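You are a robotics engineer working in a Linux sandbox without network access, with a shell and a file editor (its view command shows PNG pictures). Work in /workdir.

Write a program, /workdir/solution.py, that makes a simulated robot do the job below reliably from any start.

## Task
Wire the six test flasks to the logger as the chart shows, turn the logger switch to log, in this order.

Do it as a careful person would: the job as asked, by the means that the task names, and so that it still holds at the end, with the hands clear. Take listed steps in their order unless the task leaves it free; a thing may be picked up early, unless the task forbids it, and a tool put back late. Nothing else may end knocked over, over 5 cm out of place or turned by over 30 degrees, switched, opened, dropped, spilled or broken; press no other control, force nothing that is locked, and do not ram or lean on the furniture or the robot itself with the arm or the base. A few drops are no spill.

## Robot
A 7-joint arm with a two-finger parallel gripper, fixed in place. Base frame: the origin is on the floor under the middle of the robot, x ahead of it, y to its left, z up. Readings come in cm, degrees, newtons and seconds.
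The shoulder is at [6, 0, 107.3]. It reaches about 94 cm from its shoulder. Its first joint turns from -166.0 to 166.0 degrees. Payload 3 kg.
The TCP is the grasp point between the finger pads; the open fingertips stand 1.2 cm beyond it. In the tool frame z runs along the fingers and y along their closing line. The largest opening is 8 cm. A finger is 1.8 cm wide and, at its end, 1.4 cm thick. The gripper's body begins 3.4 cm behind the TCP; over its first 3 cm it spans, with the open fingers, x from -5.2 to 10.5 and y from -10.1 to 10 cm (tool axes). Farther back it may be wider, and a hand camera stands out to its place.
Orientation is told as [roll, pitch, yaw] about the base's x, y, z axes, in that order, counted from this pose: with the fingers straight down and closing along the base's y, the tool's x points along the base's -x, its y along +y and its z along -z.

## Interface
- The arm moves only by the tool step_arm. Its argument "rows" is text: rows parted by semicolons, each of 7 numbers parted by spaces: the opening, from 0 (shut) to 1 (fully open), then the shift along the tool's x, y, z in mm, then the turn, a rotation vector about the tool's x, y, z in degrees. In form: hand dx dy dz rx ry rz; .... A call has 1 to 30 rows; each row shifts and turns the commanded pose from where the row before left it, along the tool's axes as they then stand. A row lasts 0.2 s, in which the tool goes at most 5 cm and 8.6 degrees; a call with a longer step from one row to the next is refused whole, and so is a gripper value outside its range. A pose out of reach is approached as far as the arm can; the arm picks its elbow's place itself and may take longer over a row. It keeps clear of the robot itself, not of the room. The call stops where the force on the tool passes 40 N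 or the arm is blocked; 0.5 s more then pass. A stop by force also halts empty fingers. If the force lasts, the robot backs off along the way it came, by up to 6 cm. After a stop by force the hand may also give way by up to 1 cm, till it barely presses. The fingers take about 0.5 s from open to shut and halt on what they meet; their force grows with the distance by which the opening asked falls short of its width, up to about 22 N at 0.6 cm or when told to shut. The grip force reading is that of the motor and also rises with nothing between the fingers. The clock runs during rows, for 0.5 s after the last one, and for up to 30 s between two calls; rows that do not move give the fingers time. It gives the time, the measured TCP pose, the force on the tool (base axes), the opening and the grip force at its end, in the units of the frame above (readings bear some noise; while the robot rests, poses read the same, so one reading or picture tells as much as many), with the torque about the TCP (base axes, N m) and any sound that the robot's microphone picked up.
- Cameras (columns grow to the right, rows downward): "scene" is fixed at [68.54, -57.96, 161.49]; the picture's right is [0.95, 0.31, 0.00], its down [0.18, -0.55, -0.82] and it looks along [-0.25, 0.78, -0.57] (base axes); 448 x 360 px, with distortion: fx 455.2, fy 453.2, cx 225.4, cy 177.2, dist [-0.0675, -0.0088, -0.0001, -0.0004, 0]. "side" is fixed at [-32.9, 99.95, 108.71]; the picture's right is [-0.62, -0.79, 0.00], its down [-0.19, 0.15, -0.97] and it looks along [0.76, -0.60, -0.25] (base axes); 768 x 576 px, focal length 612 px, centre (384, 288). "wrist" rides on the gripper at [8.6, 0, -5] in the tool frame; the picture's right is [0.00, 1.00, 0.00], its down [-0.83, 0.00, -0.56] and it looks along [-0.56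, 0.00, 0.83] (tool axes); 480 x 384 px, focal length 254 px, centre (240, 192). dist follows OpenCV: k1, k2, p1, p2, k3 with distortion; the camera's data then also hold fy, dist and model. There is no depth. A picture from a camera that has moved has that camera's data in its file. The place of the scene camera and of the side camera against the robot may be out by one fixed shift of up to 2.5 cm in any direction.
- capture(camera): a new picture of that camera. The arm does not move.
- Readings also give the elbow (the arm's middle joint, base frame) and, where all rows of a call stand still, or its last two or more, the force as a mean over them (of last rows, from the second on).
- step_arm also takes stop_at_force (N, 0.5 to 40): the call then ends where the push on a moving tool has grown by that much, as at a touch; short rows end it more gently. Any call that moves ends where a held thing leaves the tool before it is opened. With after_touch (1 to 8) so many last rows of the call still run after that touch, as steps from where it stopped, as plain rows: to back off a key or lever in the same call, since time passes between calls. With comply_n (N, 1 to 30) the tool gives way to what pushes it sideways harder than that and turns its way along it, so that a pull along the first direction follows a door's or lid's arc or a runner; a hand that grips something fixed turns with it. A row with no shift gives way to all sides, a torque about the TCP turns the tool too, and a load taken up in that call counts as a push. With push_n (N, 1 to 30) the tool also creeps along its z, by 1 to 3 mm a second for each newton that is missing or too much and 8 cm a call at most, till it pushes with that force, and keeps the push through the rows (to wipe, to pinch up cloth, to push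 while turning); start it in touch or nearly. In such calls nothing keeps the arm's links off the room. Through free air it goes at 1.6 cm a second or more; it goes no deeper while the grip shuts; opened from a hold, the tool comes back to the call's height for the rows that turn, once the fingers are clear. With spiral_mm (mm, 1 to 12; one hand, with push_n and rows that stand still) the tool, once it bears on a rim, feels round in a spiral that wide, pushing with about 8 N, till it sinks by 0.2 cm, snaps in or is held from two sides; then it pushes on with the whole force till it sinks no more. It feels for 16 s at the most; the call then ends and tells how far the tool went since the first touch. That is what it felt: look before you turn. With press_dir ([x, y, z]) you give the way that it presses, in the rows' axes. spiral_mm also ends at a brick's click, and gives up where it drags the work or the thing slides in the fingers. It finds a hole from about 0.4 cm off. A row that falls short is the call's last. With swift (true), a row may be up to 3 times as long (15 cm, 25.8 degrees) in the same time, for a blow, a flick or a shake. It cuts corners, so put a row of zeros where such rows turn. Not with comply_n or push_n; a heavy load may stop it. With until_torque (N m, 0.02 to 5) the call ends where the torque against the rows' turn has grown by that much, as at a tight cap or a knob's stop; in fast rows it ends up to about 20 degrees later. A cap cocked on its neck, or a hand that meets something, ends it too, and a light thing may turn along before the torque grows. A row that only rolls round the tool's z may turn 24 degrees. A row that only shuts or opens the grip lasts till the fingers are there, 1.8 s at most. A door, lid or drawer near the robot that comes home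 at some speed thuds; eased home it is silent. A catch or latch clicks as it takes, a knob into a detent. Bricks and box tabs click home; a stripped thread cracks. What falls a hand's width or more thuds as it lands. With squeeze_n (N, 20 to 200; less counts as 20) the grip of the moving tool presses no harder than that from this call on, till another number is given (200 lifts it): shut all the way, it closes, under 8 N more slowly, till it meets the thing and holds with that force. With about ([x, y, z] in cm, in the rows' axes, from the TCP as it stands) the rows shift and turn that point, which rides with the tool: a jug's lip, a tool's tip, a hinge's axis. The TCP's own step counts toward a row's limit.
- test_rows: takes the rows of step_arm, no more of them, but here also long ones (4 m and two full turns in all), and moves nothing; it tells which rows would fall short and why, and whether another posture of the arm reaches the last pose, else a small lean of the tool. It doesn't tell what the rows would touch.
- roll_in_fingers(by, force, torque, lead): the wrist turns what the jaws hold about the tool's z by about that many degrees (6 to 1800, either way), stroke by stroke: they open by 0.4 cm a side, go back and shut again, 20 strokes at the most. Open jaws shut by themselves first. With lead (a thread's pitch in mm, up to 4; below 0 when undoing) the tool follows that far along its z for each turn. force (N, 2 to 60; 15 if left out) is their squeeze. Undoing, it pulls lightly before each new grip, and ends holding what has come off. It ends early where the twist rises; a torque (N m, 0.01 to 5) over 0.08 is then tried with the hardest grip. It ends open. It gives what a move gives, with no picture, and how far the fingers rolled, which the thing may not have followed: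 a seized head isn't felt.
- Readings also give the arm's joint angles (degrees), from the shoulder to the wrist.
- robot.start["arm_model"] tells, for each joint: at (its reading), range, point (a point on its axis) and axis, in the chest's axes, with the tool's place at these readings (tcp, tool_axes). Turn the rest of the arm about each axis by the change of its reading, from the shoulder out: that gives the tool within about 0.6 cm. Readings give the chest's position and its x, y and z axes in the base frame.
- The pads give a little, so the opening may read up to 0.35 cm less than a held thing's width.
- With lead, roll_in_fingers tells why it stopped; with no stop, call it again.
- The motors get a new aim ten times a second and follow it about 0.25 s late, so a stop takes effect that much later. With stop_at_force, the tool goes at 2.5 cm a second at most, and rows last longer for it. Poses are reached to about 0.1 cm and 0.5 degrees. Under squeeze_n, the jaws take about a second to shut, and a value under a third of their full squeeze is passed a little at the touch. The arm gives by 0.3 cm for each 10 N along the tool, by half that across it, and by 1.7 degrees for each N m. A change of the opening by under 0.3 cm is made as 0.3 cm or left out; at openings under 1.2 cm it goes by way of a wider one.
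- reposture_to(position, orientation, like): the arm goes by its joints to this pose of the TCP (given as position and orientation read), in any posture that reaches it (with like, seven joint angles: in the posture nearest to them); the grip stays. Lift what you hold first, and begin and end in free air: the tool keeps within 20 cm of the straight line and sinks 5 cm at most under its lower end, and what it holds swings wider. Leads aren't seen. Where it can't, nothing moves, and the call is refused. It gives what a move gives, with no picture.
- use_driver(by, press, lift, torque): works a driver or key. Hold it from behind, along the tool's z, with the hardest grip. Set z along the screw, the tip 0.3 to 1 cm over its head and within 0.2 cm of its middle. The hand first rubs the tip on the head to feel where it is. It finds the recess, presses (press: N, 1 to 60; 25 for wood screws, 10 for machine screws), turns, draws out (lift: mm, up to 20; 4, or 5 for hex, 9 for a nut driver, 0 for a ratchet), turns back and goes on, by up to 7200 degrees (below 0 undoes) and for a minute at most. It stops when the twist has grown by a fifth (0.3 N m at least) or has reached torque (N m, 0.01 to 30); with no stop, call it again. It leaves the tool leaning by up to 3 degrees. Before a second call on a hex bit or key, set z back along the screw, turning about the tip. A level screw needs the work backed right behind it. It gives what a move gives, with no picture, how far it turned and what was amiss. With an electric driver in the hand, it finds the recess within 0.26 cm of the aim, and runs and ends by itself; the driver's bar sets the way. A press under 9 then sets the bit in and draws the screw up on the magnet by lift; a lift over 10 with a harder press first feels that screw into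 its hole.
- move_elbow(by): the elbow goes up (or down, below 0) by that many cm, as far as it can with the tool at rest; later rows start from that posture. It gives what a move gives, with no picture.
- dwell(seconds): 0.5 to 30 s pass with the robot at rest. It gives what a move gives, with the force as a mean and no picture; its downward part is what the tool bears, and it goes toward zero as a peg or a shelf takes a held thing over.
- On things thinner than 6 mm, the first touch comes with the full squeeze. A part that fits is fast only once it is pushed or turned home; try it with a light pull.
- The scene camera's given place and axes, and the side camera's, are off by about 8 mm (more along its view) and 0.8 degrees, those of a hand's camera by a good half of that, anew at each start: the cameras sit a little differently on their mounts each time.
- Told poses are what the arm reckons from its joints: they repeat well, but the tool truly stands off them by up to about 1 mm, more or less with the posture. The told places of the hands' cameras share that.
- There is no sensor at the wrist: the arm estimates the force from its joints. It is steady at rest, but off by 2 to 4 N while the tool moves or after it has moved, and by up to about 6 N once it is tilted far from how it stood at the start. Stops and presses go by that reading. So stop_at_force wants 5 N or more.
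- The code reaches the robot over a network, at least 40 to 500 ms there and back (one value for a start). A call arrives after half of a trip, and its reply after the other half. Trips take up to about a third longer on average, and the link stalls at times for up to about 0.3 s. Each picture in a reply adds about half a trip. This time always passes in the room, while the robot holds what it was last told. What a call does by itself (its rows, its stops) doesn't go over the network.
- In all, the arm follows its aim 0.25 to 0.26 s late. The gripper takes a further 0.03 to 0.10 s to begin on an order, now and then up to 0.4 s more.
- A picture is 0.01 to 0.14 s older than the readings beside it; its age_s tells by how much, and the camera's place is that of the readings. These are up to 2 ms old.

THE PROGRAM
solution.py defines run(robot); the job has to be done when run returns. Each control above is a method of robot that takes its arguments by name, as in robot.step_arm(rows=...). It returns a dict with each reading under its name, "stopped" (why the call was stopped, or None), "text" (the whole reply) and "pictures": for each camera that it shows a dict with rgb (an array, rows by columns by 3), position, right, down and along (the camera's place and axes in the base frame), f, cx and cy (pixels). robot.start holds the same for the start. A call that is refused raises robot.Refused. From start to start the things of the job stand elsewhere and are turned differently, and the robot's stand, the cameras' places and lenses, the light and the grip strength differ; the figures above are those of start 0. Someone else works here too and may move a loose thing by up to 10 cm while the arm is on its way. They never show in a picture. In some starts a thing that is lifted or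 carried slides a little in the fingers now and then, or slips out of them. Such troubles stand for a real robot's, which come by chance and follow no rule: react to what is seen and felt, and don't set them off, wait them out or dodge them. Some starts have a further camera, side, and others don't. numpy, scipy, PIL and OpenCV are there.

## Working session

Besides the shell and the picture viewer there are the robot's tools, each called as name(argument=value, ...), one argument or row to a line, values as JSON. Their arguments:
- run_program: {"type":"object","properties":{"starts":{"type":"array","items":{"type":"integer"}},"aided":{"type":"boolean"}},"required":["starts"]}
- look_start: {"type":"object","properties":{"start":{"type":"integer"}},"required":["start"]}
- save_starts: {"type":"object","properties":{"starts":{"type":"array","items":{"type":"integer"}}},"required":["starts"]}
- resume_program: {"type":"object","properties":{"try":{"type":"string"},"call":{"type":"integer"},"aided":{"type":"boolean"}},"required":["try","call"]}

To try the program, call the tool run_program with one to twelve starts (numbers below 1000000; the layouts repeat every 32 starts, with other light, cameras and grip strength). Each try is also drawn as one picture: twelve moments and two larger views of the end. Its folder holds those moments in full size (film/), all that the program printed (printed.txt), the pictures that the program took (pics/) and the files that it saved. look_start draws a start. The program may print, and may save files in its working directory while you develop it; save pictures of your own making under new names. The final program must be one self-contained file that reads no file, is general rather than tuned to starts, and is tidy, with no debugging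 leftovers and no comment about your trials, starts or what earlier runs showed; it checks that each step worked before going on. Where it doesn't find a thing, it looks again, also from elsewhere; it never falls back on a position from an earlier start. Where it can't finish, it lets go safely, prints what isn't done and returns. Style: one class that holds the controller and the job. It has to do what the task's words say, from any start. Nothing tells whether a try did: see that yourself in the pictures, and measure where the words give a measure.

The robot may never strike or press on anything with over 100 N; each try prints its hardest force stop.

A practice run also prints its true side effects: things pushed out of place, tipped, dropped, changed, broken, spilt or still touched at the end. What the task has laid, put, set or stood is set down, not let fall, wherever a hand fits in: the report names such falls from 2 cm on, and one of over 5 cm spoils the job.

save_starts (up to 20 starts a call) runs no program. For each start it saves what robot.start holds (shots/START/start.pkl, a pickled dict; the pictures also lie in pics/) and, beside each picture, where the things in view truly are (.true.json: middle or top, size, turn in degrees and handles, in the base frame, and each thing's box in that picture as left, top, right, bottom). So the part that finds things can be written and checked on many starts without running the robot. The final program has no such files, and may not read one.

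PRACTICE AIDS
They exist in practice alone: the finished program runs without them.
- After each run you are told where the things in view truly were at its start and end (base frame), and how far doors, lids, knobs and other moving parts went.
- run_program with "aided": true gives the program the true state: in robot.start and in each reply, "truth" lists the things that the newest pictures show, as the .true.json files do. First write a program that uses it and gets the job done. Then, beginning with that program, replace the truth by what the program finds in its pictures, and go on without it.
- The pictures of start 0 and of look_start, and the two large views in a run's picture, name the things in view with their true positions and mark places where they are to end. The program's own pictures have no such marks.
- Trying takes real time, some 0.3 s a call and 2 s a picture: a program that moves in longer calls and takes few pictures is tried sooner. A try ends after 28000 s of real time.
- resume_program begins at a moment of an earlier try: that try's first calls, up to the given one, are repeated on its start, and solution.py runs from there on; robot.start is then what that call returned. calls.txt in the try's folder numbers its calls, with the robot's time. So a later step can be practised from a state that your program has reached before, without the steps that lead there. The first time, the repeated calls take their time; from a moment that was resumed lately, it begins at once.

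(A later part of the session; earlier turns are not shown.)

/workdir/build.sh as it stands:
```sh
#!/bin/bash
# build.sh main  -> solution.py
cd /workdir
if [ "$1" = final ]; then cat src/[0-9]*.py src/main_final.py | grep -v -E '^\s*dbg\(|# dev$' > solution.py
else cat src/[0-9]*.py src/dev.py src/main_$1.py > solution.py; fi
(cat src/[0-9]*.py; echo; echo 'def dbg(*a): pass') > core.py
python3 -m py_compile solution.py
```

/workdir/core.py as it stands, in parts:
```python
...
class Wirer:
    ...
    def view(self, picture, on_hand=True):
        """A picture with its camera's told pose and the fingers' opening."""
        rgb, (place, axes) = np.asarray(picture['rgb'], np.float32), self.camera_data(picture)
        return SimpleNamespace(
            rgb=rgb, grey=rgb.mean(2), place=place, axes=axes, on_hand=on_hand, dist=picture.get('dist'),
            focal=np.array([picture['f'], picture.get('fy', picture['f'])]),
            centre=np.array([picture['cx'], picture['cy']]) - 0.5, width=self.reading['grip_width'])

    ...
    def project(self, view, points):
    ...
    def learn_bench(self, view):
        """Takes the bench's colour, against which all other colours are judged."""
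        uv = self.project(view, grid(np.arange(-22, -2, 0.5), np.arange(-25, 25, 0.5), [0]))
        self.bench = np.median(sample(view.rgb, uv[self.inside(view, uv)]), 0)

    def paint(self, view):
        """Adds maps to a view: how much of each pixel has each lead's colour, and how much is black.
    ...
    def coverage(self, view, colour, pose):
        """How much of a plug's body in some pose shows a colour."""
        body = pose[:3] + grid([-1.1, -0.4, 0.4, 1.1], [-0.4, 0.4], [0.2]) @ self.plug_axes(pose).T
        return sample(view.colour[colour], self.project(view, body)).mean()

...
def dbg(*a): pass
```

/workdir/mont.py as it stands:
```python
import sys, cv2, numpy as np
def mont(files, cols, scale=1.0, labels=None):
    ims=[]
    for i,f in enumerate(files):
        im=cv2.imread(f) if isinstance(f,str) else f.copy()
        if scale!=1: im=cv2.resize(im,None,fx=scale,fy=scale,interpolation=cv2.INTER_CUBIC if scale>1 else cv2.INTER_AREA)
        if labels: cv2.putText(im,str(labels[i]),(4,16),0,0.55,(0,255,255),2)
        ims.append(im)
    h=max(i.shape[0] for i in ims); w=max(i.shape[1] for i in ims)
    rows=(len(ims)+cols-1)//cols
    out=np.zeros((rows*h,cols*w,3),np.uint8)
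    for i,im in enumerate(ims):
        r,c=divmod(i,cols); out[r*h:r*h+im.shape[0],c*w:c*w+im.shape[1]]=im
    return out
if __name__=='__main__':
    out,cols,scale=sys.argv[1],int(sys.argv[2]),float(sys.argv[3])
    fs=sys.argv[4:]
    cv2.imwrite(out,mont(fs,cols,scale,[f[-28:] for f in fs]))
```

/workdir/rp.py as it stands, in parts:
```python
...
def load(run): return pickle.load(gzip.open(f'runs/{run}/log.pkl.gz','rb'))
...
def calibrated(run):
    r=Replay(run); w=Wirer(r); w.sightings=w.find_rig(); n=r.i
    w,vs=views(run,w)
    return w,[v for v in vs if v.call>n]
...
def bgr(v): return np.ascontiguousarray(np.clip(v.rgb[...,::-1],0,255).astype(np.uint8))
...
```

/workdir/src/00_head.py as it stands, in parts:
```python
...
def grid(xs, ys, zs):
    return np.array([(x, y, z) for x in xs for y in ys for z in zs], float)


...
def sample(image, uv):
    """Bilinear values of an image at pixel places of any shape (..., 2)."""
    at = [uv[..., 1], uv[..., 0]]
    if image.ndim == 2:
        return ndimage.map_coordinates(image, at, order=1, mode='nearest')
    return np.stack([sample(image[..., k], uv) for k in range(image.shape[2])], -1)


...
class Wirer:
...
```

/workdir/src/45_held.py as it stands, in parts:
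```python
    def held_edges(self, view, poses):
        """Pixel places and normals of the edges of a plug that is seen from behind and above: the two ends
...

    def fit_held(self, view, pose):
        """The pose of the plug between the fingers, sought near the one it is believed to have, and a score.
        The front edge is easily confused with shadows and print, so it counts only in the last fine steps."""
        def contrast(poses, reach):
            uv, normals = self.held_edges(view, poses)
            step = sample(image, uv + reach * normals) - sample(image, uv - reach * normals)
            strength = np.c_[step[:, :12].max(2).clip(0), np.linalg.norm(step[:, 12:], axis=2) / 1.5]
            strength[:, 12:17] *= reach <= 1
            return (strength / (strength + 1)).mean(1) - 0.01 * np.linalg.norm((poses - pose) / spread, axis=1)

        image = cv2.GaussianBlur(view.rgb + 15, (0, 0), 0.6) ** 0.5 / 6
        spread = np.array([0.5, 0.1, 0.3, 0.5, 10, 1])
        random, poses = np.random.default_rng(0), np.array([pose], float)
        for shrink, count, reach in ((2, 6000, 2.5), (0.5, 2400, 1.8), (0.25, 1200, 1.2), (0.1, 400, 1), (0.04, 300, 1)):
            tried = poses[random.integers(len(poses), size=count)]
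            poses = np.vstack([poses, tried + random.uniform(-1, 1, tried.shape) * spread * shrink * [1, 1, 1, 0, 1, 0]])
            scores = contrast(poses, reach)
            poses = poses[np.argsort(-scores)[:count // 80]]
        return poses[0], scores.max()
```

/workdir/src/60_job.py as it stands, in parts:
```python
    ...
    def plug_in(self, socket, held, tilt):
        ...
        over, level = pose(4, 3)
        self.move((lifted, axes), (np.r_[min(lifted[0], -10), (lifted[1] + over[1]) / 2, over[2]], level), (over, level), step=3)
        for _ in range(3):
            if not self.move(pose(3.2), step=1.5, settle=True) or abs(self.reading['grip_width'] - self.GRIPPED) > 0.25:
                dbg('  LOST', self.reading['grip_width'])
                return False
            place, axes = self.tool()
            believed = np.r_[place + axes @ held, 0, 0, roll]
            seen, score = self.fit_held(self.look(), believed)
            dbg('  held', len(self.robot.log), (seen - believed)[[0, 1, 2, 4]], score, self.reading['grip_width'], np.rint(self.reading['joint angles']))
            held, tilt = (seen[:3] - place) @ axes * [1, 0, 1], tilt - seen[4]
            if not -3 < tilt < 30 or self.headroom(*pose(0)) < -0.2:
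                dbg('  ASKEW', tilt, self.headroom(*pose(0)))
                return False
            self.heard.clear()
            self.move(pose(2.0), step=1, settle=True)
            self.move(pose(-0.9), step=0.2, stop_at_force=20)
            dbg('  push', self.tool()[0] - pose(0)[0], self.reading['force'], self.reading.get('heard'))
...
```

```bash
cd /workdir; cat > t19.py <<'E'
import sys
from rp import *
start,log=load(sys.argv[1]); a,b=int(sys.argv[2]),int(sys.argv[3])
for i,(n,k,r) in enumerate(log):
    if a<=i+1<=b and n!='capture' and not isinstance(r,tuple):
        print(i+1,n,len(k.get('rows','').split(';')),np.rint(r['joint angles']).astype(int),np.round(r['position'],1),np.round(r['orientation']),np.round(r['elbow']),r['stopped'] and r['stopped'][:80])
E
python3 t19.py 012_start6 186 262; python3 - <<'E'
import sys; sys.path.insert(0,'/workdir')
import os; os.chdir('/workdir')
from rp import *
start,log=load('012_start6')
print(log[250][2]['text']); print(start['arm_model'])
E
```

```text
186 step_arm 15 [ 72  56  26  70 -40  44  66] [ 7.9 81.3 89.1] [  8. -18.  42.] [ 12.  30. 119.] None
187 step_arm 1 [ 72  55  26  70 -40  44  66] [ 7.9 81.3 89.1] [  8. -18.  43.] [ 12.  30. 119.] None
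188 step_arm 2 [ 71  51  26  74 -39  44  66] [ 8.  80.6 91.9] [  9. -19.  42.] [ 12.  29. 121.] None
189 step_arm 21 [  4   3  28 129  -5  61 -10] [47.1 24.2 96.8] [ 0. 14. 45.] [ 15.   4. 138.] None
191 step_arm 5 [  0   1  23 153   0  14  -4] [48.5 17.4 89.5] [ -0. -12.  25.] [ 14.   3. 139.] None
192 step_arm 8 [ 11  21   6 146 -27   1  18] [50.4 18.3 79.7] [ -0. -12.  25.] [ 25.   5. 134.] None
194 step_arm 1 [ 11  24   5 144 -27   0  18] [50.7 18.4 78.3] [  0. -12.  25.] [ 26.   5. 133.] None
195 step_arm 10 [ 16  31   0 141 -28  -4  19] [51.4 18.6 74.8] [  0. -12.  25.] [ 28.   7. 130.] None
196 step_arm 1 [ 16  31   0 141 -28  -4  19] [51.4 18.6 74.8] [  0. -12.  25.] [ 28.   7. 130.] None
197 step_arm 11 [ -8  14  42 134 -16  25   1] [51.3 32.2 92. ] [  0. -12.  45.] [ 20.   4. 136.] None
198 step_arm 5 [ -3  19  36 132 -22  22   6] [51.8 32.8 89.1] [  0. -12.  45.] [ 23.   4. 135.] None
200 step_arm 4 [ -1  21  35 129 -24  24   7] [52.9 33.6 89. ] [ -0. -12.  45.] [ 24.   4. 134.] None
201 step_arm 15 [  1  24  34 125 -24  26   7] [54.2 35.1 89.1] [ -0. -11.  45.] [ 25.   5. 133.] stopped in row 15: the force on the tool changed by as much as was asked; the co
202 step_arm 1 [  1  24  34 125 -24  26   7] [54.2 35.1 89.1] [ -0. -11.  45.] [ 25.   5. 133.] None
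203 step_arm 2 [ -2  19  38 126 -20  29   4] [53.8 34.7 91.9] [ -0. -11.  45.] [ 23.   4. 135.] None
204 step_arm 7 [-10   3  42 130  -6  62 -10] [46.8 24.  96.8] [ 0. 14. 45.] [ 15.   4. 138.] None
206 step_arm 4 [-17  12  36 140  -4  20 -26] [55.3 18.5 89.5] [ -0. -12.  48.] [ 20.   1. 137.] None
207 step_arm 8 [ -3  29  20 133 -19   9 -15] [56.8 20.  79.6] [ -0. -12.  48.] [ 28.   2. 131.] None
209 step_arm 1 [ -1  31  18 132 -20   9 -14] [57.2 20.3 78.3] [  0. -12.  47.] [ 29.   2. 130.] None
210 step_arm 10 [  3  37  15 128 -21   6 -13] [57.6 20.9 74.8] [  0. -12.  47.] [ 31.   3. 128.] None
211 step_arm 1 [  3  37  15 128 -21   6 -13] [57.6 20.9 74.8] [  0. -12.  47.] [ 31.   3. 128.] None
212 step_arm 9 [ -8  16  34 130  -9  26 -14] [57.4 26.1 92.2] [  0. -12.  45.] [ 22.   2. 136.] None
213 step_arm 5 [ -6  21  32 128 -15  24  -9] [58.  26.7 89.2] [  0. -12.  45.] [ 24.   2. 134.] None
215 step_arm 4 [ -4  23  31 124 -17  28  -7] [58.8 27.6 89.2] [  0. -10.  45.] [ 25.   3. 134.] None
216 step_arm 15 [ -2  25  29 120 -18  30  -6] [60.2 29.1 89.2] [ -0. -10.  45.] [ 26.   4. 133.] stopped in row 15: the force on the tool changed by as much as was asked; the co
217 step_arm 1 [ -2  25  29 120 -18  30  -6] [60.3 29.1 89.2] [ -0. -10.  45.] [ 26.   4. 133.] None
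218 step_arm 3 [ -3  21  31 121 -15  32  -7] [60.  28.7 92.2] [ -0. -10.  44.] [ 24.   3. 134.] None
219 step_arm 6 [ -4   3  36 129  -5  62 -10] [46.8 24.1 96.9] [-0. 14. 45.] [ 15.   4. 138.] None
221 step_arm 10 [ 16   9  51 125  -2  62  23] [24.9 45.9 97. ] [ 0. 14. 45.] [ 14.   9. 138.] None
223 step_arm 7 [  1  -3  35 152   4  30   9] [40.2 24.4 89.4] [ 0.  0. 23.] [ 11.   5. 139.] None
224 step_arm 8 [  5  18  25 150 -28  16  32] [40.1 24.5 79.4] [ 0.  0. 23.] [ 22.   5. 135.] None
226 step_arm 1 [  8  20  21 149 -31  14  35] [40.1 24.5 77.9] [ 0.  0. 23.] [ 24.   6. 134.] None
227 step_arm 10 [ 15  27  13 146 -38   9  40] [40.1 24.5 74.3] [ 0.  0. 23.] [ 26.   7. 132.] None
228 step_arm 1 [ 16  27  12 146 -38   9  41] [40.1 24.5 74.3] [-0. -0. 23.] [ 26.   8. 132.] None
229 step_arm 16 [ 17  29  20 141 -42  14  30] [38.3 31.1 74.8] [-0. -0. 45.] [ 26.   9. 131.] None
231 step_arm 1 [ 17  29  20 141 -42  14  30] [38.3 31.1 74.8] [-0. -0. 45.] [ 26.   9. 131.] None
232 step_arm 3 [ 12  24  25 144 -37  17  26] [38.4 31.  77.8] [-0. -0. 45.] [ 25.   8. 133.] None
233 step_arm 9 [ -9   3  41 129  -6  62 -10] [46.9 24.  97. ] [ 0. 14. 45.] [ 15.   4. 138.] None
235 step_arm 20 [  10   -8   35  157    9   29 -141] [34.4 27.3 89.3] [ -0.   0. 179.] [  8.   5. 139.] None
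236 step_arm 7 [  12   16   25  154  -31   13 -112] [34.5 27.3 79.3] [ -0.   0. 179.] [ 21.   7. 136.] None
238 step_arm 1 [  15   19   22  153  -34   12 -109] [34.4 27.6 77.8] [  0.  -0. 179.] [ 22.   7. 135.] None
239 step_arm 10 [  23   25   12  150  -43    8 -102] [34.3 27.5 74.3] [  0.  -0. 179.] [ 24.  10. 132.] None
240 step_arm 1 [  23   25   12  150  -43    8 -102] [34.3 27.5 74.3] [  0.  -0. 179.] [ 24.  10. 132.] None
241 step_arm 21 [  15   28   24  146  -54   13 -136] [32.6 31.1 74.8] [  -0.   -0. -135.] [ 26.   9. 132.] None
243 step_arm 1 [  15   28   24  146  -54   13 -136] [32.6 31.1 74.8] [  -0.   -0. -135.] [ 26.   9. 132.] None
244 step_arm 3 [   8   22   32  149  -46   16 -142] [32.6 31.  77.8] [  -0.    0. -135.] [ 24.   7. 134.] None
245 step_arm 30 [ 132  -99  -77  138  -78  104 -209] [38.5 28.1 94.6] [ -7.   5. -60.] [ 33. -18. 104.] None
246 step_arm 2 [ 132  -99  -77  138  -78  104 -209] [38.5 28.1 94.6] [ -7.   5. -60.] [ 33. -18. 104.] None
248 step_arm 21 [ 132  -98  -77  138  -78  104 -209] [38.4 28.2 94.6] [ -6.   5. -60.] [ 33. -18. 104.] None
249 step_arm 8 [ 129  -99  -92  142  -89   95 -209] [36.8 28.4 84.7] [ -6.   5. -60.] [ 32. -19. 102.] None
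251 step_arm 21 [ 129  -99  -92  142  -89   95 -209] [36.8 28.4 84.7] [ -6.   5. -60.] [ 32. -19. 102.] None
252 step_arm 9 [ 129  -94  -98  142  -90   87 -209] [36.3 28.6 81.3] [ -6.   5. -60.] [ 32. -19. 104.] None
253 step_arm 1 [ 129  -94  -98  142  -90   87 -209] [36.3 28.6 81.3] [ -6.   5. -60.] [ 32. -19. 104.] None
254 step_arm 20 [ 132  -99  -79  139  -79  102 -209] [38.  28.3 93. ] [ -7.   5. -60.] [ 33. -18. 104.] None
256 step_arm 14 [ 132  -99  -79  139  -79  102 -209] [37.8 28.3 93. ] [ -7.   5. -59.] [ 33. -18. 104.] None
257 step_arm 8 [ 129  -99  -94  142  -91   94 -209] [36.3 28.6 83.1] [ -6.   4. -60.] [ 32. -19. 102.] None
259 step_arm 14 [ 129  -99  -94  142  -91   94 -209] [36.3 28.6 83.1] [ -6.   4. -60.] [ 32. -19. 102.] None
260 step_arm 10 [ 132  -84 -102  142  -88   77 -209] [35.8 28.6 79.6] [ -6.   4. -60.] [ 33. -18. 109.] None
261 step_arm 1 [ 132  -84 -102  142  -88   77 -209] [35.8 28.6 79.6] [ -6.   4. -60.] [ 33. -18. 109.] None
262 step_arm 21 [ 132  -99  -79  139  -80  103 -208] [37.7 28.5 93. ] [ -6.   4. -59.] [ 33. -18. 104.] None
time: 490.1
position: [36.81, 28.42, 84.74]
orientation: [-6.5, 5.0, -60.0]
force: [0.3, -1.6, 1.8]
moment: [0.31, 0.02, -0.03]
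grip_width: 2.35
grip_force: 0.1
joint angles: [128.8, -99.1, -91.8, 141.8, -88.9, 94.9, -209.1]
elbow: [31.99, -19.09, 102.01]
out of reach, approached as far as the arm can: row 1 (row 1: joint 2, 7 at its end (1 is at the shoulder); short by 0.5 cm and 7.0 degrees)
joints allow a turn about the tool's z of: [320.0, 0.0]
chest position: [0.0, -0.0, 107.31]
chest axes: [[1.0, 0.0, 0.0], [0.0, 1.0, 0.0], [0.0, 0.0, 1.0]]
{'at': [70.22, -29.91, 14.14, 134.79, 7.26, 74.46, 80.55], 'range': [[-164.0, 164.0], [-99.0, 99.0], [-164.0, 164.0], [6.0, 174.0], [-164.0, 164.0], [-33.0, 179.0], [-209.0, 119.0]], 'point': [[6.0, 0.0, 0.0], [6.0, 0.0, 0.0], [0.67, -14.83, 27.39], [1.12, -7.62, 31.38], [6.5, 31.21, 29.0], [6.5, 31.21, 29.0], [7.94, 39.9, 18.3]], 'axis': [[0.0, 0.0, 1.0], [-0.941, 0.3384, 0.0], [-0.1688, -0.4692, 0.8668], [-0.9841, 0.129, -0.1218], [0.1577, 0.9506, -0.2675], [-0.9865, 0.1636, 0.0], [0.0001, 0.0004, -1.0]], 'slides': [False, False, False, False, False, False, False], 'tcp': [7.95, 39.9, 8.3], 'tool_axes': [[-1.0, -0.0005, -0.0001], [-0.0005, 1.0, 0.0004], [0.0001, 0.0004, -1.0]]}
```

```bash
cd /workdir; grep -v '#v' runs/012_start13/dbg.txt | grep -v -E 'survey|stop #.*changed' | cut -c1-150 | sed 's/  */ /g' | head -120
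```

```text
chart 17 r01 o54 y12 g20 b35 w43
-- red channel 2 try 0 {'tilt': 12.0, 'ahead': -0.5, 'aside': 0.0, 'opening': 2.4, 'cost': 0.05} harm 0.00
 hover 22 [0.06 0.03 0.47] 0.63
 down [-0.01 0.05 -0.03] [0.3, 0.6, 0.4]
 held 28 [-0. -0.03 0.01 -0.39] 0.26 1.2 [ 54. 33. 14. 126. -47. 15. 65.]
 push [ 0. 0.02 -0.03] [-0.3, -2.5, -1.0] snap
-- green channel 1 try 0 {'tilt': 12.0, 'ahead': -0.5, 'aside': 0.0, 'opening': 2.4, 'cost': 0.02} harm 0.00
 hover 37 [0.05 0.01 1.1 ] 0.63
 down [ 0.04 -0.01 0.03] [0.6, 0.2, -0.1]
 held 43 [-0.06 -0.03 0.04 0.07] 0.23 1.2 [ 55. 35. 17. 122. -48. 19. 68.]
 push [-0.13 0.03 -0.03] [-0.8, 0.5, 0.0] snap
-- blue channel 6 try 0 {'tilt': 12.0, 'ahead': -0.5, 'aside': 0.0, 'opening': 2.4, 'cost': 0.0} harm 0.00
 hover 52 [-0.05 0.03 -0.41] 0.56
 down [-0.03 0.01 -0.03] [-0.6, -0.5, -0.8]
 held 58 [ 0.04 -0.04 -0.03 -0.75] 0.24 1.2 [ 32. 29. 16. 135. -56. 9. 55.]
 push [-0.05 0.06 -0.01] [-1.8, 0.3, -0.9] snap
-- white channel 4 try 0 {'tilt': 12.0, 'ahead': -0.5, 'aside': 0.0, 'opening': 2.4, 'cost': 0.0} harm 0.00
 hover 67 [0.37 0.06 1.54] 0.59
 down [-0.05 -0.04 -0.04] [-0.8, 2.2, 0.4]
 held 73 [-0.24 -0.03 0.18 0.7 ] 0.35 1.2 [-66. -41. 139. 129. 67. 20. -26.]
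 push [-1.38 0.05 0.01] [-1.2, -1.4, 1.4] None
 [stop #76] stopped in row 5: it sank and bears again, or is held from two sides; 
 SPIRAL [-0.04 0.05 0.24] [-1.4, -1.3, -0.9] snap
-- yellow channel 3 try 0 {'tilt': 12.0, 'ahead': -0.5, 'aside': 0.0, 'opening': 2.4, 'cost': 0.34} harm 0.00
 hover 83 [ 0.27 -0.01 -0.42] 0.58
 down [-0.04 0.08 -0.04] [-1.2, 1.6, -0.4]
 held 89 [-0.3 -0.05 0.16 -0.19] 0.29 1.2 [-87. -32. 160. 132. 28. 8. 5.]
 push [-1.28 0.03 0.11] [1.0, 1.9, -0.1] None
 [stop #92] stopped in row 5: it sank and bears again, or is held from two sides; 
 SPIRAL [-0.04 0.07 0.21] [-0.7, -1.1, -1.2] snap
 TOW orange [ -2.99 -6.26 -29.2 ] [-10. -20.] [-11.66 -1.12 -26.2 ] 10.1 0.55 3.04
 pinch 99 -0.1 0.8069639
 down [-0.01 -0.05 0.07] [-0.4, 0.4, -0.4]
 towed 0.21 [-0.4, -1.0, -0.2]
-- orange channel 5 try 0 {'tilt': 12.0, 'ahead': -0.5, 'aside': 0.0, 'opening': 2.4, 'cost': 0.04} harm 0.00
 hover 111 [ 0.19 -0.12 -2.38] 0.6
 down [ 0.01 -0.01 -0.03] [-0.6, 0.2, -0.3]
 held 117 [-0.27 -0.07 0.11 -0.6 ] 0.29 1.2 [-67. -40. 137. 131. 74. 20. -36.]
 push [-0.05 0.03 0.1 ] [-2.4, -0.7, -1.1] snap
-- yellow flask B try 0 {'tilt': 12.0, 'ahead': -0.5, 'aside': 0.0, 'opening': 2.4, 'cost': 0.21} harm 0.00
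 hover 126 [ 0.32 -0.07 -0.18] 0.59
 down [ 0.08 -0.03 0.04] [-1.4, 0.9, 0.4]
 held 132 [-0.17 -0.06 0.18 0.28] 0.32 1.2 [-52. -44. 136. 99. 30. 41. 28.]
 push [-1.26 0.08 0.04] [-0.7, -2.4, 2.5] None
 [stop #135] stopped in row 5: it sank and bears again, or is held from two sides; 
 SPIRAL [0.12 0.02 0.25] [-1.6, 0.8, -0.4] snap
-- green flask C try 0 {'tilt': 12.0, 'ahead': -0.5, 'aside': 0.0, 'opening': 2.4, 'cost': 0.19} harm 0.00
 hover 142 [ 0.15 0.07 -0.12] 0.57
 down [-0.04 -0.02 0.03] [0.6, -1.3, 0.6]
 held 148 [-0.18 -0.04 0.2 2.24] 0.25 1.2 [-46. -40. 128. 112. 38. 38. 16.]
 push [-1.04 0.05 0.17] [-1.3, -0.2, 2.1] None
 [stop #151] stopped in row 5: it sank and bears again, or is held from two sides; 
 SPIRAL [0.12 0.02 0.23] [-0.6, -1.4, 0.7] snap
-- red flask A try 0 {'tilt': 12.0, 'ahead': -0.5, 'aside': 0.0, 'opening': 2.4, 'cost': 0.08} harm 0.00
 hover 158 [ 0.38 -0.16 -0.24] 0.57
 down [ 0.01 -0.02 0.01] [-1.2, -2.3, 0.0]
 held 164 [-0.22 -0.05 0.23 0.63] 0.27 1.2 [-51. -57. 131. 80. 38. 53. 32.]
 push [-1.24 0.08 -0.04] [-1.1, -0.5, -0.6] None
 [stop #167] stopped in row 5: it sank and bears again, or is held from two sides; 
 SPIRAL [0.12 0.05 0.24] [-0.1, -1.6, -1.0] snap
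-- white flask E try 0 {'tilt': 12.0, 'ahead': -0.5, 'aside': 0.0, 'opening': 2.4, 'cost': 0.0} harm 0.00
 hover 174 [ 0.07 0.03 -2.62] 0.64
 down [ 0.01 -0.02 0.04] [-0.4, 0.7, 1.6]
 held 180 [-0.21 -0.06 0.08 -0.97] 0.37 1.18 [-28. 18. 58. 141. -34. 21. 14.]
 push [0.03 0.02 0.06] [-1.3, -2.0, 2.4] snap
-- orange flask F try 0 {'tilt': 12.0, 'ahead': -0.5, 'aside': 0.0, 'opening': 2.4, 'cost': 0.13} harm 0.10
 hover 189 [0.15 0.06 0.83] 0.61
 down [-0.04 -0.07 -0.01] [1.3, 0.3, 1.0]
 held 195 [-0.08 -0.04 0.04 1.24] 0.32 1.2 [-36. 23. 57. 136. -36. 24. 4.]
 push [0.15 0.02 0.04] [0.1, -0.2, -1.8] snap
 TOW blue [-14.44 -26.51 -25.75] [-11. -31.] [-18.58 -24.51 -34.75] 4.6 0.27 0.62
 pinch 204 0.0 0.8074818
 down [-0.01 0.07 0.05] [-1.4, 2.0, 1.7]
 [stop #207] stopped in row 1: the force on the tool passed its limit at 40 N (the 
 towed 0.19 [-1.9, 1.0, -0.7]
-- blue flask D try 0 {'tilt': 12.0, 'ahead': -0.5, 'aside': 0.0, 'opening': 2.4, 'cost': 0.15} harm 0.00
 hover 217 [ 0.36 -0.09 -0.19] 0.57
 down [-0. -0.01 -0.04] [1.3, 0.4, -0.6]
 held 223 [-0.03 -0.07 0.17 0.07] 0.26 1.2 [-66. -21. 115. 141. 47. 24. -34.]
 push [0.18 0.03 0.08] [-0.4, 1.4, -1.7] snap
inspect 230 [1.0, 1.0, 1.0, 1.0, 1.0, 1.0]
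inspect 233 [1.0, 1.0, 1.0]
inspect 236 [1.0, 0.97, 1.0]
RESULT [] tries 12 moves 2
 [stop #241] stopped in row 16: the torque grew by the amount asked; the commanded 
knob 0.99 click 1.15 [1.5, 1.7, 1.2] [-0.39, 0.79, 0.88] [8.0, 0.1, -45.5] [56.7, 32.3, 5.8, 111.9, -11.1, 28.7, 116.3]
```

```bash
cd /workdir; python3 t19.py 012_start13 1 16 | cut -c1-110; python3 t19.py 012_start13 56 72 | cut -c1-110; python3 t19.py 012_start13 200 209| cut -c1-200; python3 - <<'E'
import sys,glob; sys.path.insert(0,'/workdir')
import os; os.chdir('/workdir')
from rp import *
for d in sorted(glob.glob('runs/01[12]_start*')):
    start,log=load(d[5:])
    J=np.array([r['joint angles'] for n,k,r in log if n!='capture' and not isinstance(r,tuple)])
    print(d[5:],np.rint(start['joint angles']).astype(int),np.rint(J.min(0)).astype(int),np.rint(J.max(0)).astype(int), sum('out of reach' in r['text'] for n,k,r in log if not isinstance(r,tuple)))
E
```

```text
1 step_arm 1 [ 23 -26   1 135   0  71  24] [ 43.7  17.  113.8] [-0. -0.  0.] [  0.  -2. 139.] None
2 step_arm 11 [ 32  -5  39 150 -21  18  47] [22.1 46.1 95. ] [ -0. -20.  43.] [  6.   6. 139.] None
4 step_arm 3 [ 32  17  30 140 -60  15  71] [26.1 47.3 85.7] [ -0. -18.  45.] [ 18.  12. 135.] None
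6 step_arm 4 [ 32  15  42 134 -30  33  72] [21.2 50.8 89.8] [-0. -8. 25.] [ 15.  12. 136.] None
8 step_arm 6 [  6   7  53 146 -13  22   4] [29.7 42.4 89.7] [ 0. -8. 65.] [ 14.   8. 138.] None
10 step_arm 3 [ 17   9  49 135 -18  33  35] [27.5 48.6 93.8] [-0. -8. 45.] [ 14.   9. 138.] None
12 step_arm 10 [ 58  28  38 108 -55  44  84] [ 5.9 67.4 95.8] [ -0. -25.  45.] [ 13.  20. 132.] None
14 step_arm 17 [ 46  -6 -10 154  22   8 -30] [46.3 27.1 95.7] [  0. -25.  45.] [ 11.   3. 140.] None
16 step_arm 11 [ 41 -11  24 127  -8  39  26] [ 30.2  51.6 114.8] [ -0. -26.  45.] [  5.   3. 140.] None
56 step_arm 6 [ 28  23  21 139 -50  11  50] [34.5 41.7 81. ] [  0. -12.  45.] [ 22.  12. 133.] None
57 step_arm 5 [ 32  29  16 135 -56   9  55] [35.1 42.2 78. ] [  0. -12.  45.] [ 23.  14. 131.] None
59 step_arm 4 [ 33  30  15 134 -56   9  55] [35.9 43.  78.1] [  0. -13.  45.] [ 24.  14. 131.] None
60 step_arm 15 [ 32  32  17 130 -53  11  51] [37.2 44.4 78. ] [ -0. -12.  45.] [ 24.  14. 130.] stopped in row
61 step_arm 1 [ 32  31  16 130 -54  11  52] [37.2 44.4 78. ] [ -0. -13.  45.] [ 24.  14. 130.] None
62 step_arm 3 [ 28  27  20 134 -50  12  49] [36.9 43.9 80.9] [  0. -13.  45.] [ 23.  13. 132.] None
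63 step_arm 10 [ 16  -3  52 135   9  60  18] [21.1 42.2 96.7] [ 0. 14. 45.] [  7.   7. 139.] None
65 step_arm 4 [ 17 -12  52 163  16  14  11] [23.8 35.4 89.4] [  0. -12.  43.] [  3.   6. 139.] None
66 step_arm 8 [-85 -20 162 152  62  -1 -27] [25.3 36.8 79.6] [  0. -12.  43.] [  7.  18. 134.] None
68 step_arm 1 [-87 -23 164 148  73  -1 -38] [25.7 37.2 78.1] [  0. -12.  44.] [  7.  20. 133.] None
69 step_arm 10 [-79 -33 157 140  95   5 -56] [26.2 37.7 74.6] [  0. -12.  44.] [  5.  24. 130.] None
70 step_arm 1 [-79 -33 157 140  94   5 -56] [26.2 37.8 74.6] [  0. -12.  44.] [  5.  24. 130.] None
71 step_arm 7 [-61 -36 133 133  62  21 -22] [28.9 47.4 81. ] [ -0. -12.  45.] [ -0.  23. 129.] None
72 step_arm 5 [-66 -41 139 129  67  20 -26] [29.5 48.  78. ] [ -0. -12.  45.] [  1.  25. 127.] None
200 step_arm 7 [-78  16 110 138 -20  63   1] [43.1 20.5 96.8] [-0. 14. 45.] [ 15.  -4. 138.] None
202 step_arm 6 [-90  16 122 160 -26  31  45] [35.9 22.4 89.2] [ 0.  0. 10.] [ 13.  -4. 139.] None
203 step_arm 8 [-94 -17 142 156  46  15  -7] [35.9 22.5 79.2] [ 0.  0. 10.] [ 12.  15. 136.] None
205 step_arm 1 [-99 -20 148 154  53  13 -12] [35.9 22.5 77.8] [ 0. -0. 10.] [ 13.  17. 135.] None
206 step_arm 10 [-91 -32 144 149  76  19 -29] [35.9 22.5 74.3] [ 0. -0. 10.] [ 11.  22. 131.] None
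207 step_arm 1 [-91 -32 144 149  76  19 -29] [35.9 22.5 74.3] [ 0. -0. 10.] [ 11.  22. 131.] stopped in row 1: the force on the tool passed its limit at 40 N (the readings a
208 step_arm 1 [-91 -32 144 149  76  19 -29] [35.8 22.5 74.3] [ 0. -0. 10.] [ 11.  22. 131.] None
209 step_arm 18 [-99 -35 140 143  70  23 -67] [42.3 19.7 74.6] [-0. -0. 45.] [ 15.  22. 130.] None
011_start0 [ 63 -17  24 133   8  63  83] [ -5 -17 -24  64 -51 -30 -26] [ 79  68  37 133   8  79 106] 0
011_start12 [ 26 -43   3 148   2  75  28] [-51 -43 -85 106 -68 -14 -57] [ 57  44  48 167  54  75 101] 0
011_start13 [ 23 -26   1 135   0  71  24] [ -92  -36  -33   62 -110  -11  -63] [ 98  71 164 163  62  72 120] 0
011_start16 [-17 -42  -8 140  -5  82 -22] [ -17  -42 -106   46  -11  -10 -103] [155  99  10 156  85 116 120] 1
011_start18 [ 75 -22   1 138   0  64  75] [  7 -22 -30  72 -26 -32 -56] [ 89  56  19 142  26  74  91] 2
011_start2 [  0 -39   0 145   0  74   0] [-84 -39 -49  85 -91 -30 -50] [ 48  57  65 154  34  74 117] 0
011_start23 [ 27 -40   3 142   2  78  29] [ -5 -40  -4  70 -33 -33 -34] [ 69  62  28 142   4  78 100] 4
011_start29 [ 58 -25  33 129  14  73  85] [ -30  -25    4   55 -144    9  -29] [ 74  76  86 139  16  82 118] 0
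011_start30 [ 55 -30  -1 133  -1  78  54] [-137  -38  -63   81 -152  -33  -31] [ 63  83 164 163  47  96 118] 0
011_start6 [ 70 -30  14 135   7  74  81] [ 34 -30 -55  61 -37  -7 -58] [118  72  19 151  59  75  95] 0
012_start0 [ 63 -17  24 133   8  63  83] [  4 -17  -9  65 -40  -9 -26] [ 88  66  27 140   8  77 101] 0
012_start13 [ 23 -26   1 135   0  71  24] [-100  -76  -10   62  -88  -10  -76] [ 70  41 165 168  95  80 118] 0
012_start16 [-17 -42  -8 140  -5  82 -22] [ -17  -42  -61   57  -47   -9 -100] [112  71  17 160  81  82  59] 0
012_start23 [ 27 -40   3 142   2  78  29] [ -6 -40  -6  67 -33   0 -38] [ 76  62  27 145   5  78  97] 0
012_start29 [ 58 -25  33 129  14  73  85] [ -8 -25  -6  56 -73  -4 -25] [ 84  72  55 157  14  76 119] 0
012_start30 [ 55 -30  -1 133  -1  78  54] [-126  -37  -64   84 -111  -19  -53] [ 66  60 124 170  45  78 120] 0
012_start6 [ 70 -30  14 135   7  74  81] [ -17  -99 -113   56  -99   -8 -209] [143  72  51 159  22 114  94] 37
```

```bash
cd /workdir; python3 - <<'E'
import re
p='src/45_held.py'; s=open(p).read()
old=s[s.index('    def fit_held'):]
new='''    def edge_strengths(self, view, poses, reach):
        """How clearly a picture shows each of those edges, from 0 to 1, for plugs in several poses."""
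        image = cv2.GaussianBlur(view.rgb + 15, (0, 0), 0.6) ** 0.5 / 6
        uv, normals = self.held_edges(view, poses)
        step = sample(image, uv + reach * normals) - sample(image, uv - reach * normals)
        strength = np.c_[step[:, :12].max(2).clip(0), np.linalg.norm(step[:, 12:], axis=2) / 1.5]
        return strength / (strength + 1)

    def fit_held(self, view, pose):
        """The pose of the plug between the fingers, sought near the one it is believed to have. The front
        edge is easily confused with shadows and print, so it counts only in the last fine steps."""
        spread = np.array([0.5, 0.1, 0.3, 0.5, 10, 1])
        random, poses = np.random.default_rng(0), np.array([pose], float)
        for shrink, count, reach in ((2, 6000, 2.5), (0.5, 2400, 1.8), (0.25, 1200, 1.2), (0.1, 400, 1), (0.04, 300, 1)):
            tried = poses[random.integers(len(poses), size=count)]
            poses = np.vstack([poses, tried + random.uniform(-1, 1, tried.shape) * spread * shrink * [1, 1, 1, 0, 1, 0]])
            strengths = self.edge_strengths(view, poses, reach)
            strengths[:, 12:17] *= reach <= 1
            scores = strengths.mean(1) - 0.01 * np.linalg.norm((poses - pose) / spread, axis=1)
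            poses = poses[np.argsort(-scores)[:count // 80]]
        dbg('  held score', scores.max(), '#v')
        return poses[0]
'''
open(p,'w').write(s.replace(old,new))
p='src/60_job.py'; s=open(p).read()
s=s.replace("seen, score = self.fit_held","seen = self.fit_held").replace("[[0, 1, 2, 4]], score, ","[[0, 1, 2, 4]], ")
open(p,'w').write(s)
E
./build.sh job
cat > t20.py <<'E'
import sys,glob,pickle,os
from rp import *
# inspection pictures
if not os.path.exists('I.pkl'):
    I=[]
    for d in sorted(glob.glob('runs/01[12]_start*')):
        L=[l.split() for l in open(d+'/dbg.txt') if l.startswith('inspect')]
        if not L: continue
        w,vs=calibrated(d[5:])
        sv=[int(l.split()[1]) for l in open(d+'/dbg.txt') if l.startswith('survey')][0]
        w.learn_bench([v for v in vs if v.call==sv][0])
        for g,l in enumerate(L):
            v=[v for v in vs if v.call==int(l[1])][0]
            I.append((d[5:],g,dict(origin=w.origin,axes=w.axes,mount=w.mount,bench=w.bench,tool_in_camera=w.tool_in_camera),v))
    pickle.dump(I,open('I.pkl','wb'))
E
time python3 t20.py; ls -la I.pkl
```

```text
-rw-r--r-- 1 agent agent 150435880 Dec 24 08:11 I.pkl
real	1m20.840s
user	1m18.506s
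sys	0m2.372s
```

```bash
cd /workdir; cat > t21.py <<'E'
from rp import *
I=pickle.load(open('I.pkl','rb'))
start,_=load('012_start0'); w=Wirer(SimpleNamespace(start=start))
G=[(w.CHANNELS,['green','red','yellow','white','orange','blue']),(w.FLASKS[:3],['red','yellow','green']),(w.FLASKS[3:],['blue','white','orange'])]
ims=[];labs=[]
for run,g,st,v in I:
    vars(w).update(st); w.paint(v); out=[]
    for pl,c in zip(*G[g]):
        outs=np.arange(-0.3,2.0,0.05)
        poses=np.c_[pl-grid(1.5+outs,[0],[0]),np.zeros((len(outs),3))]
        S=w.edge_strengths(v,poses,1.5)[:,:12].mean(1)
        k=S.argmax()
        out.append('%s%.2f/%.2f/%.1f'%(c[0],outs[k],S[k],w.coverage(v,c,poses[k])))
    print(run[2:].replace('start',''),g,' '.join(out))
    if run in('011_start0','012_start13','011_start29'): ims.append(bgr(v)); labs.append(run+str(g))
cv2.imwrite('v/a.png',mont(ims,3,1,labs))
E
python3 t21.py
```

```text
1_0 0 g-0.30/0.10/0.0 r0.10/0.40/1.0 y0.10/0.49/1.0 w0.20/0.50/1.0 o0.10/0.45/1.0 b0.15/0.25/1.0
1_0 1 r0.05/0.39/1.0 y0.05/0.46/1.0 g1.55/0.06/0.0
1_0 2 b0.05/0.33/1.0 w0.10/0.50/1.0 o0.10/0.43/1.0
1_12 0 g0.15/0.33/1.0 r0.15/0.46/1.0 y0.15/0.50/1.0 w0.35/0.52/1.0 o0.25/0.47/0.8 b0.15/0.36/0.9
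1_12 1 r-0.05/0.43/1.0 y-0.05/0.46/1.0 g-0.00/0.37/1.0
1_12 2 b0.15/0.37/1.0 w0.20/0.48/1.0 o0.20/0.48/1.0
1_13 0 g0.20/0.25/1.0 r0.15/0.33/1.0 y0.15/0.41/1.0 w0.30/0.42/1.0 o-0.20/0.28/0.0 b0.20/0.34/1.0
1_13 1 r-0.10/0.34/1.0 y0.85/0.17/0.0 g0.30/0.31/1.0
1_13 2 b0.25/0.29/1.0 w0.25/0.38/1.0 o0.25/0.42/1.0
1_16 0 g0.05/0.30/1.0 r0.05/0.38/1.0 y0.05/0.48/1.0 w0.05/0.49/1.0 o0.15/0.41/1.0 b0.05/0.30/1.0
1_16 1 r0.15/0.40/1.0 y1.05/0.17/0.0 g0.45/0.27/1.0
1_16 2 b-0.10/0.39/1.0 w-0.10/0.50/1.0 o-0.10/0.45/1.0
1_18 0 g0.10/0.30/1.0 r0.10/0.39/1.0 y0.10/0.45/1.0 w0.20/0.45/1.0 o0.10/0.42/0.7 b0.10/0.28/1.0
1_18 1 r0.15/0.40/1.0 y0.15/0.42/1.0 g0.15/0.26/1.0
1_18 2 b-0.15/0.36/1.0 w-0.10/0.44/1.0 o-0.15/0.41/1.0
1_2 0 g0.15/0.29/1.0 r0.15/0.40/1.0 y0.15/0.46/1.0 w0.10/0.50/1.0 o0.15/0.45/1.0 b0.10/0.31/1.0
1_2 1 r0.10/0.41/1.0 y0.10/0.46/1.0 g0.10/0.31/1.0
1_2 2 b-0.05/0.36/1.0 w-0.05/0.47/1.0 o-0.05/0.44/1.0
1_23 0 g0.15/0.29/1.0 r0.25/0.41/1.0 y0.20/0.49/1.0 w0.20/0.50/1.0 o-0.00/0.13/0.0 b0.15/0.25/1.0
1_23 1 r-0.05/0.38/1.0 y-0.05/0.48/1.0 g-0.05/0.26/1.0
1_23 2 b0.20/0.27/1.0 w0.25/0.47/1.0 o0.25/0.44/1.0
1_29 0 g0.30/0.31/1.0 r0.30/0.40/1.0 y0.20/0.51/1.0 w0.15/0.53/1.0 o-0.05/0.18/0.2 b0.15/0.22/0.8
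1_29 1 r-0.00/0.44/1.0 y-0.00/0.49/1.0 g0.05/0.22/1.0
1_29 2 b0.45/0.34/1.0 w0.30/0.52/1.0 o1.25/0.03/0.0
1_30 0 g0.10/0.33/1.0 r0.20/0.38/1.0 y0.15/0.23/0.8 w0.10/0.46/1.0 o0.10/0.41/1.0 b0.10/0.26/1.0
1_30 1 r0.10/0.40/1.0 y0.15/0.43/1.0 g0.05/0.31/1.0
1_30 2 b0.05/0.34/1.0 w-0.00/0.44/1.0 o-0.00/0.41/1.0
1_6 0 g0.10/0.28/1.0 r-0.10/0.16/0.0 y0.25/0.52/1.0 w0.15/0.56/1.0 o0.15/0.49/1.0 b0.15/0.37/1.0
1_6 1 r0.05/0.40/1.0 y-0.00/0.50/1.0 g-0.00/0.33/1.0
1_6 2 b0.15/0.39/1.0 w0.20/0.52/1.0 o0.15/0.48/1.0
2_0 0 g0.15/0.24/1.0 r0.10/0.39/1.0 y0.15/0.47/1.0 w0.15/0.52/1.0 o0.15/0.43/1.0 b0.15/0.27/1.0
2_0 1 r-0.05/0.42/1.0 y-0.00/0.46/1.0 g-0.00/0.29/1.0
2_0 2 b0.05/0.34/1.0 w0.10/0.45/1.0 o0.10/0.41/1.0
2_13 0 g0.10/0.34/1.0 r0.05/0.42/1.0 y-0.00/0.49/1.0 w0.05/0.49/1.0 o0.05/0.45/1.0 b0.05/0.35/1.0
2_13 1 r-0.05/0.38/1.0 y-0.10/0.46/1.0 g-0.10/0.33/1.0
2_13 2 b-0.05/0.38/1.0 w-0.05/0.48/1.0 o-0.05/0.42/1.0
2_16 0 g0.10/0.30/1.0 r0.10/0.38/1.0 y0.15/0.45/1.0 w0.10/0.48/1.0 o0.10/0.42/1.0 b0.15/0.28/1.0
2_16 1 r0.20/0.41/1.0 y0.15/0.42/1.0 g0.10/0.25/1.0
2_16 2 b-0.05/0.35/1.0 w-0.10/0.48/1.0 o-0.10/0.46/1.0
2_23 0 g0.15/0.27/1.0 r0.20/0.38/1.0 y0.20/0.49/1.0 w0.20/0.50/1.0 o0.20/0.45/1.0 b0.15/0.29/1.0
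2_23 1 r0.05/0.42/1.0 y0.05/0.47/1.0 g-0.00/0.26/1.0
2_23 2 b0.10/0.32/1.0 w0.15/0.50/1.0 o0.10/0.44/1.0
2_29 0 g0.10/0.32/1.0 r0.15/0.45/1.0 y0.15/0.53/1.0 w0.15/0.54/1.0 o0.10/0.44/1.0 b0.15/0.25/1.0
2_29 1 r-0.00/0.45/1.0 y-0.00/0.50/1.0 g-0.05/0.29/1.0
2_29 2 b0.10/0.36/1.0 w0.20/0.53/1.0 o0.15/0.46/1.0
2_30 0 g0.10/0.33/1.0 r0.10/0.40/1.0 y0.10/0.45/1.0 w0.10/0.48/1.0 o0.10/0.40/1.0 b0.10/0.26/1.0
2_30 1 r-0.00/0.40/1.0 y-0.00/0.43/1.0 g-0.00/0.26/1.0
2_30 2 b0.10/0.34/1.0 w0.10/0.46/1.0 o0.10/0.42/1.0
2_6 0 g-0.30/0.00/0.0 r-0.30/0.00/0.0 y-0.30/0.00/0.0 w1.95/0.01/0.0 o1.85/0.02/0.0 b1.00/0.02/0.0
2_6 1 r-0.30/0.00/0.0 y-0.30/0.00/0.0 g-0.30/0.00/0.0
2_6 2 b-0.30/0.00/0.0 w0.55/0.24/1.0 o1.05/0.02/0.0
```

View /workdir/v/a.png

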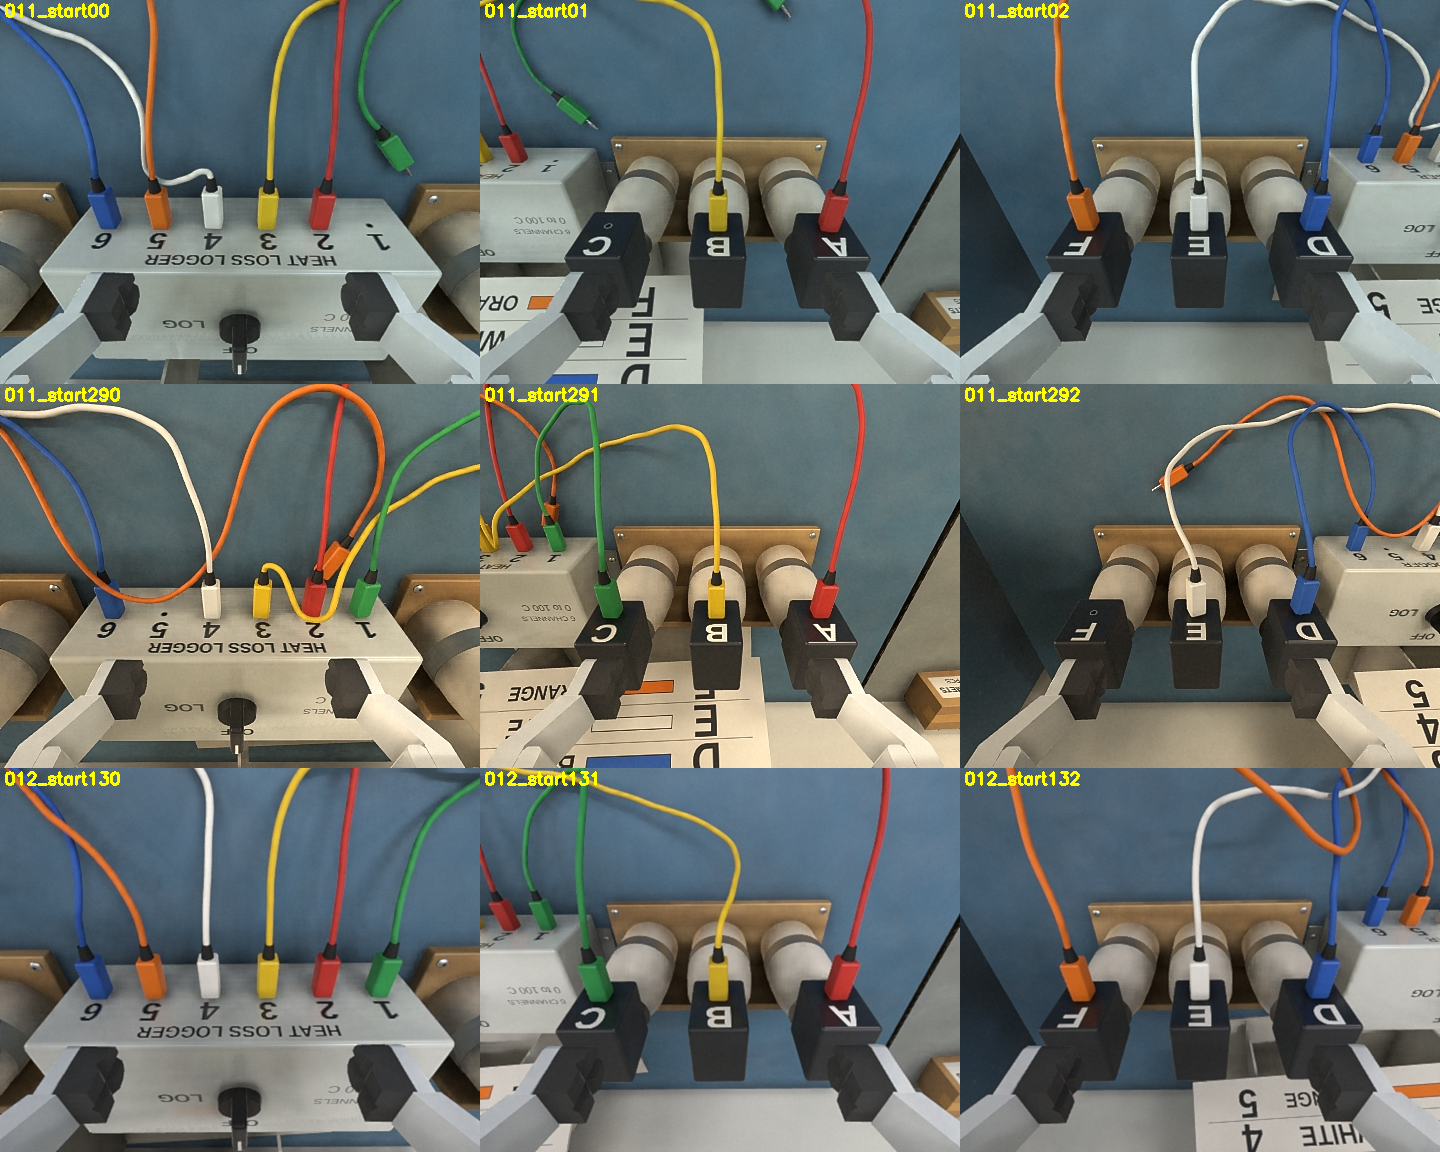

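```bash
cd /workdir; cat > t22.py <<'E'
from rp import *
import glob,os
if not os.path.exists('K.pkl'):
    K=[]
    for d in sorted(glob.glob('runs/01[12]_start*')):
        if 'knob' not in open(d+'/dbg.txt').read(): continue
        w,vs=calibrated(d[5:]); v=vs[-1]
        K.append((d[5:],dict(origin=w.origin,axes=w.axes,mount=w.mount,tool_in_camera=w.tool_in_camera),v))
    pickle.dump(K,open('K.pkl','wb'))
K=pickle.load(open('K.pkl','rb')); I=pickle.load(open('I.pkl','rb'))
start,_=load('012_start0'); w=Wirer(SimpleNamespace(start=start))
ims=[];labs=[]
xs,ys=np.mgrid[9:3:-0.04,3:-3:-0.04]
for run,st,v in K[:8]+[(r,s,v) for r,g,s,v in I if g==0][:8]:
    vars(w).update(st)
    im=sample(v.rgb,w.project(v,np.dstack([xs,ys,11+0*xs])))
    im=np.ascontiguousarray(im[...,::-1].astype(np.uint8)); cv2.circle(im,(75,75),2,(0,0,255),-1); ims.append(im); labs.append(run[2:].replace('start',''))
cv2.imwrite('v/a.png',mont(ims,8,1,labs))
E
python3 t22.py
```

```text
(no output)
```

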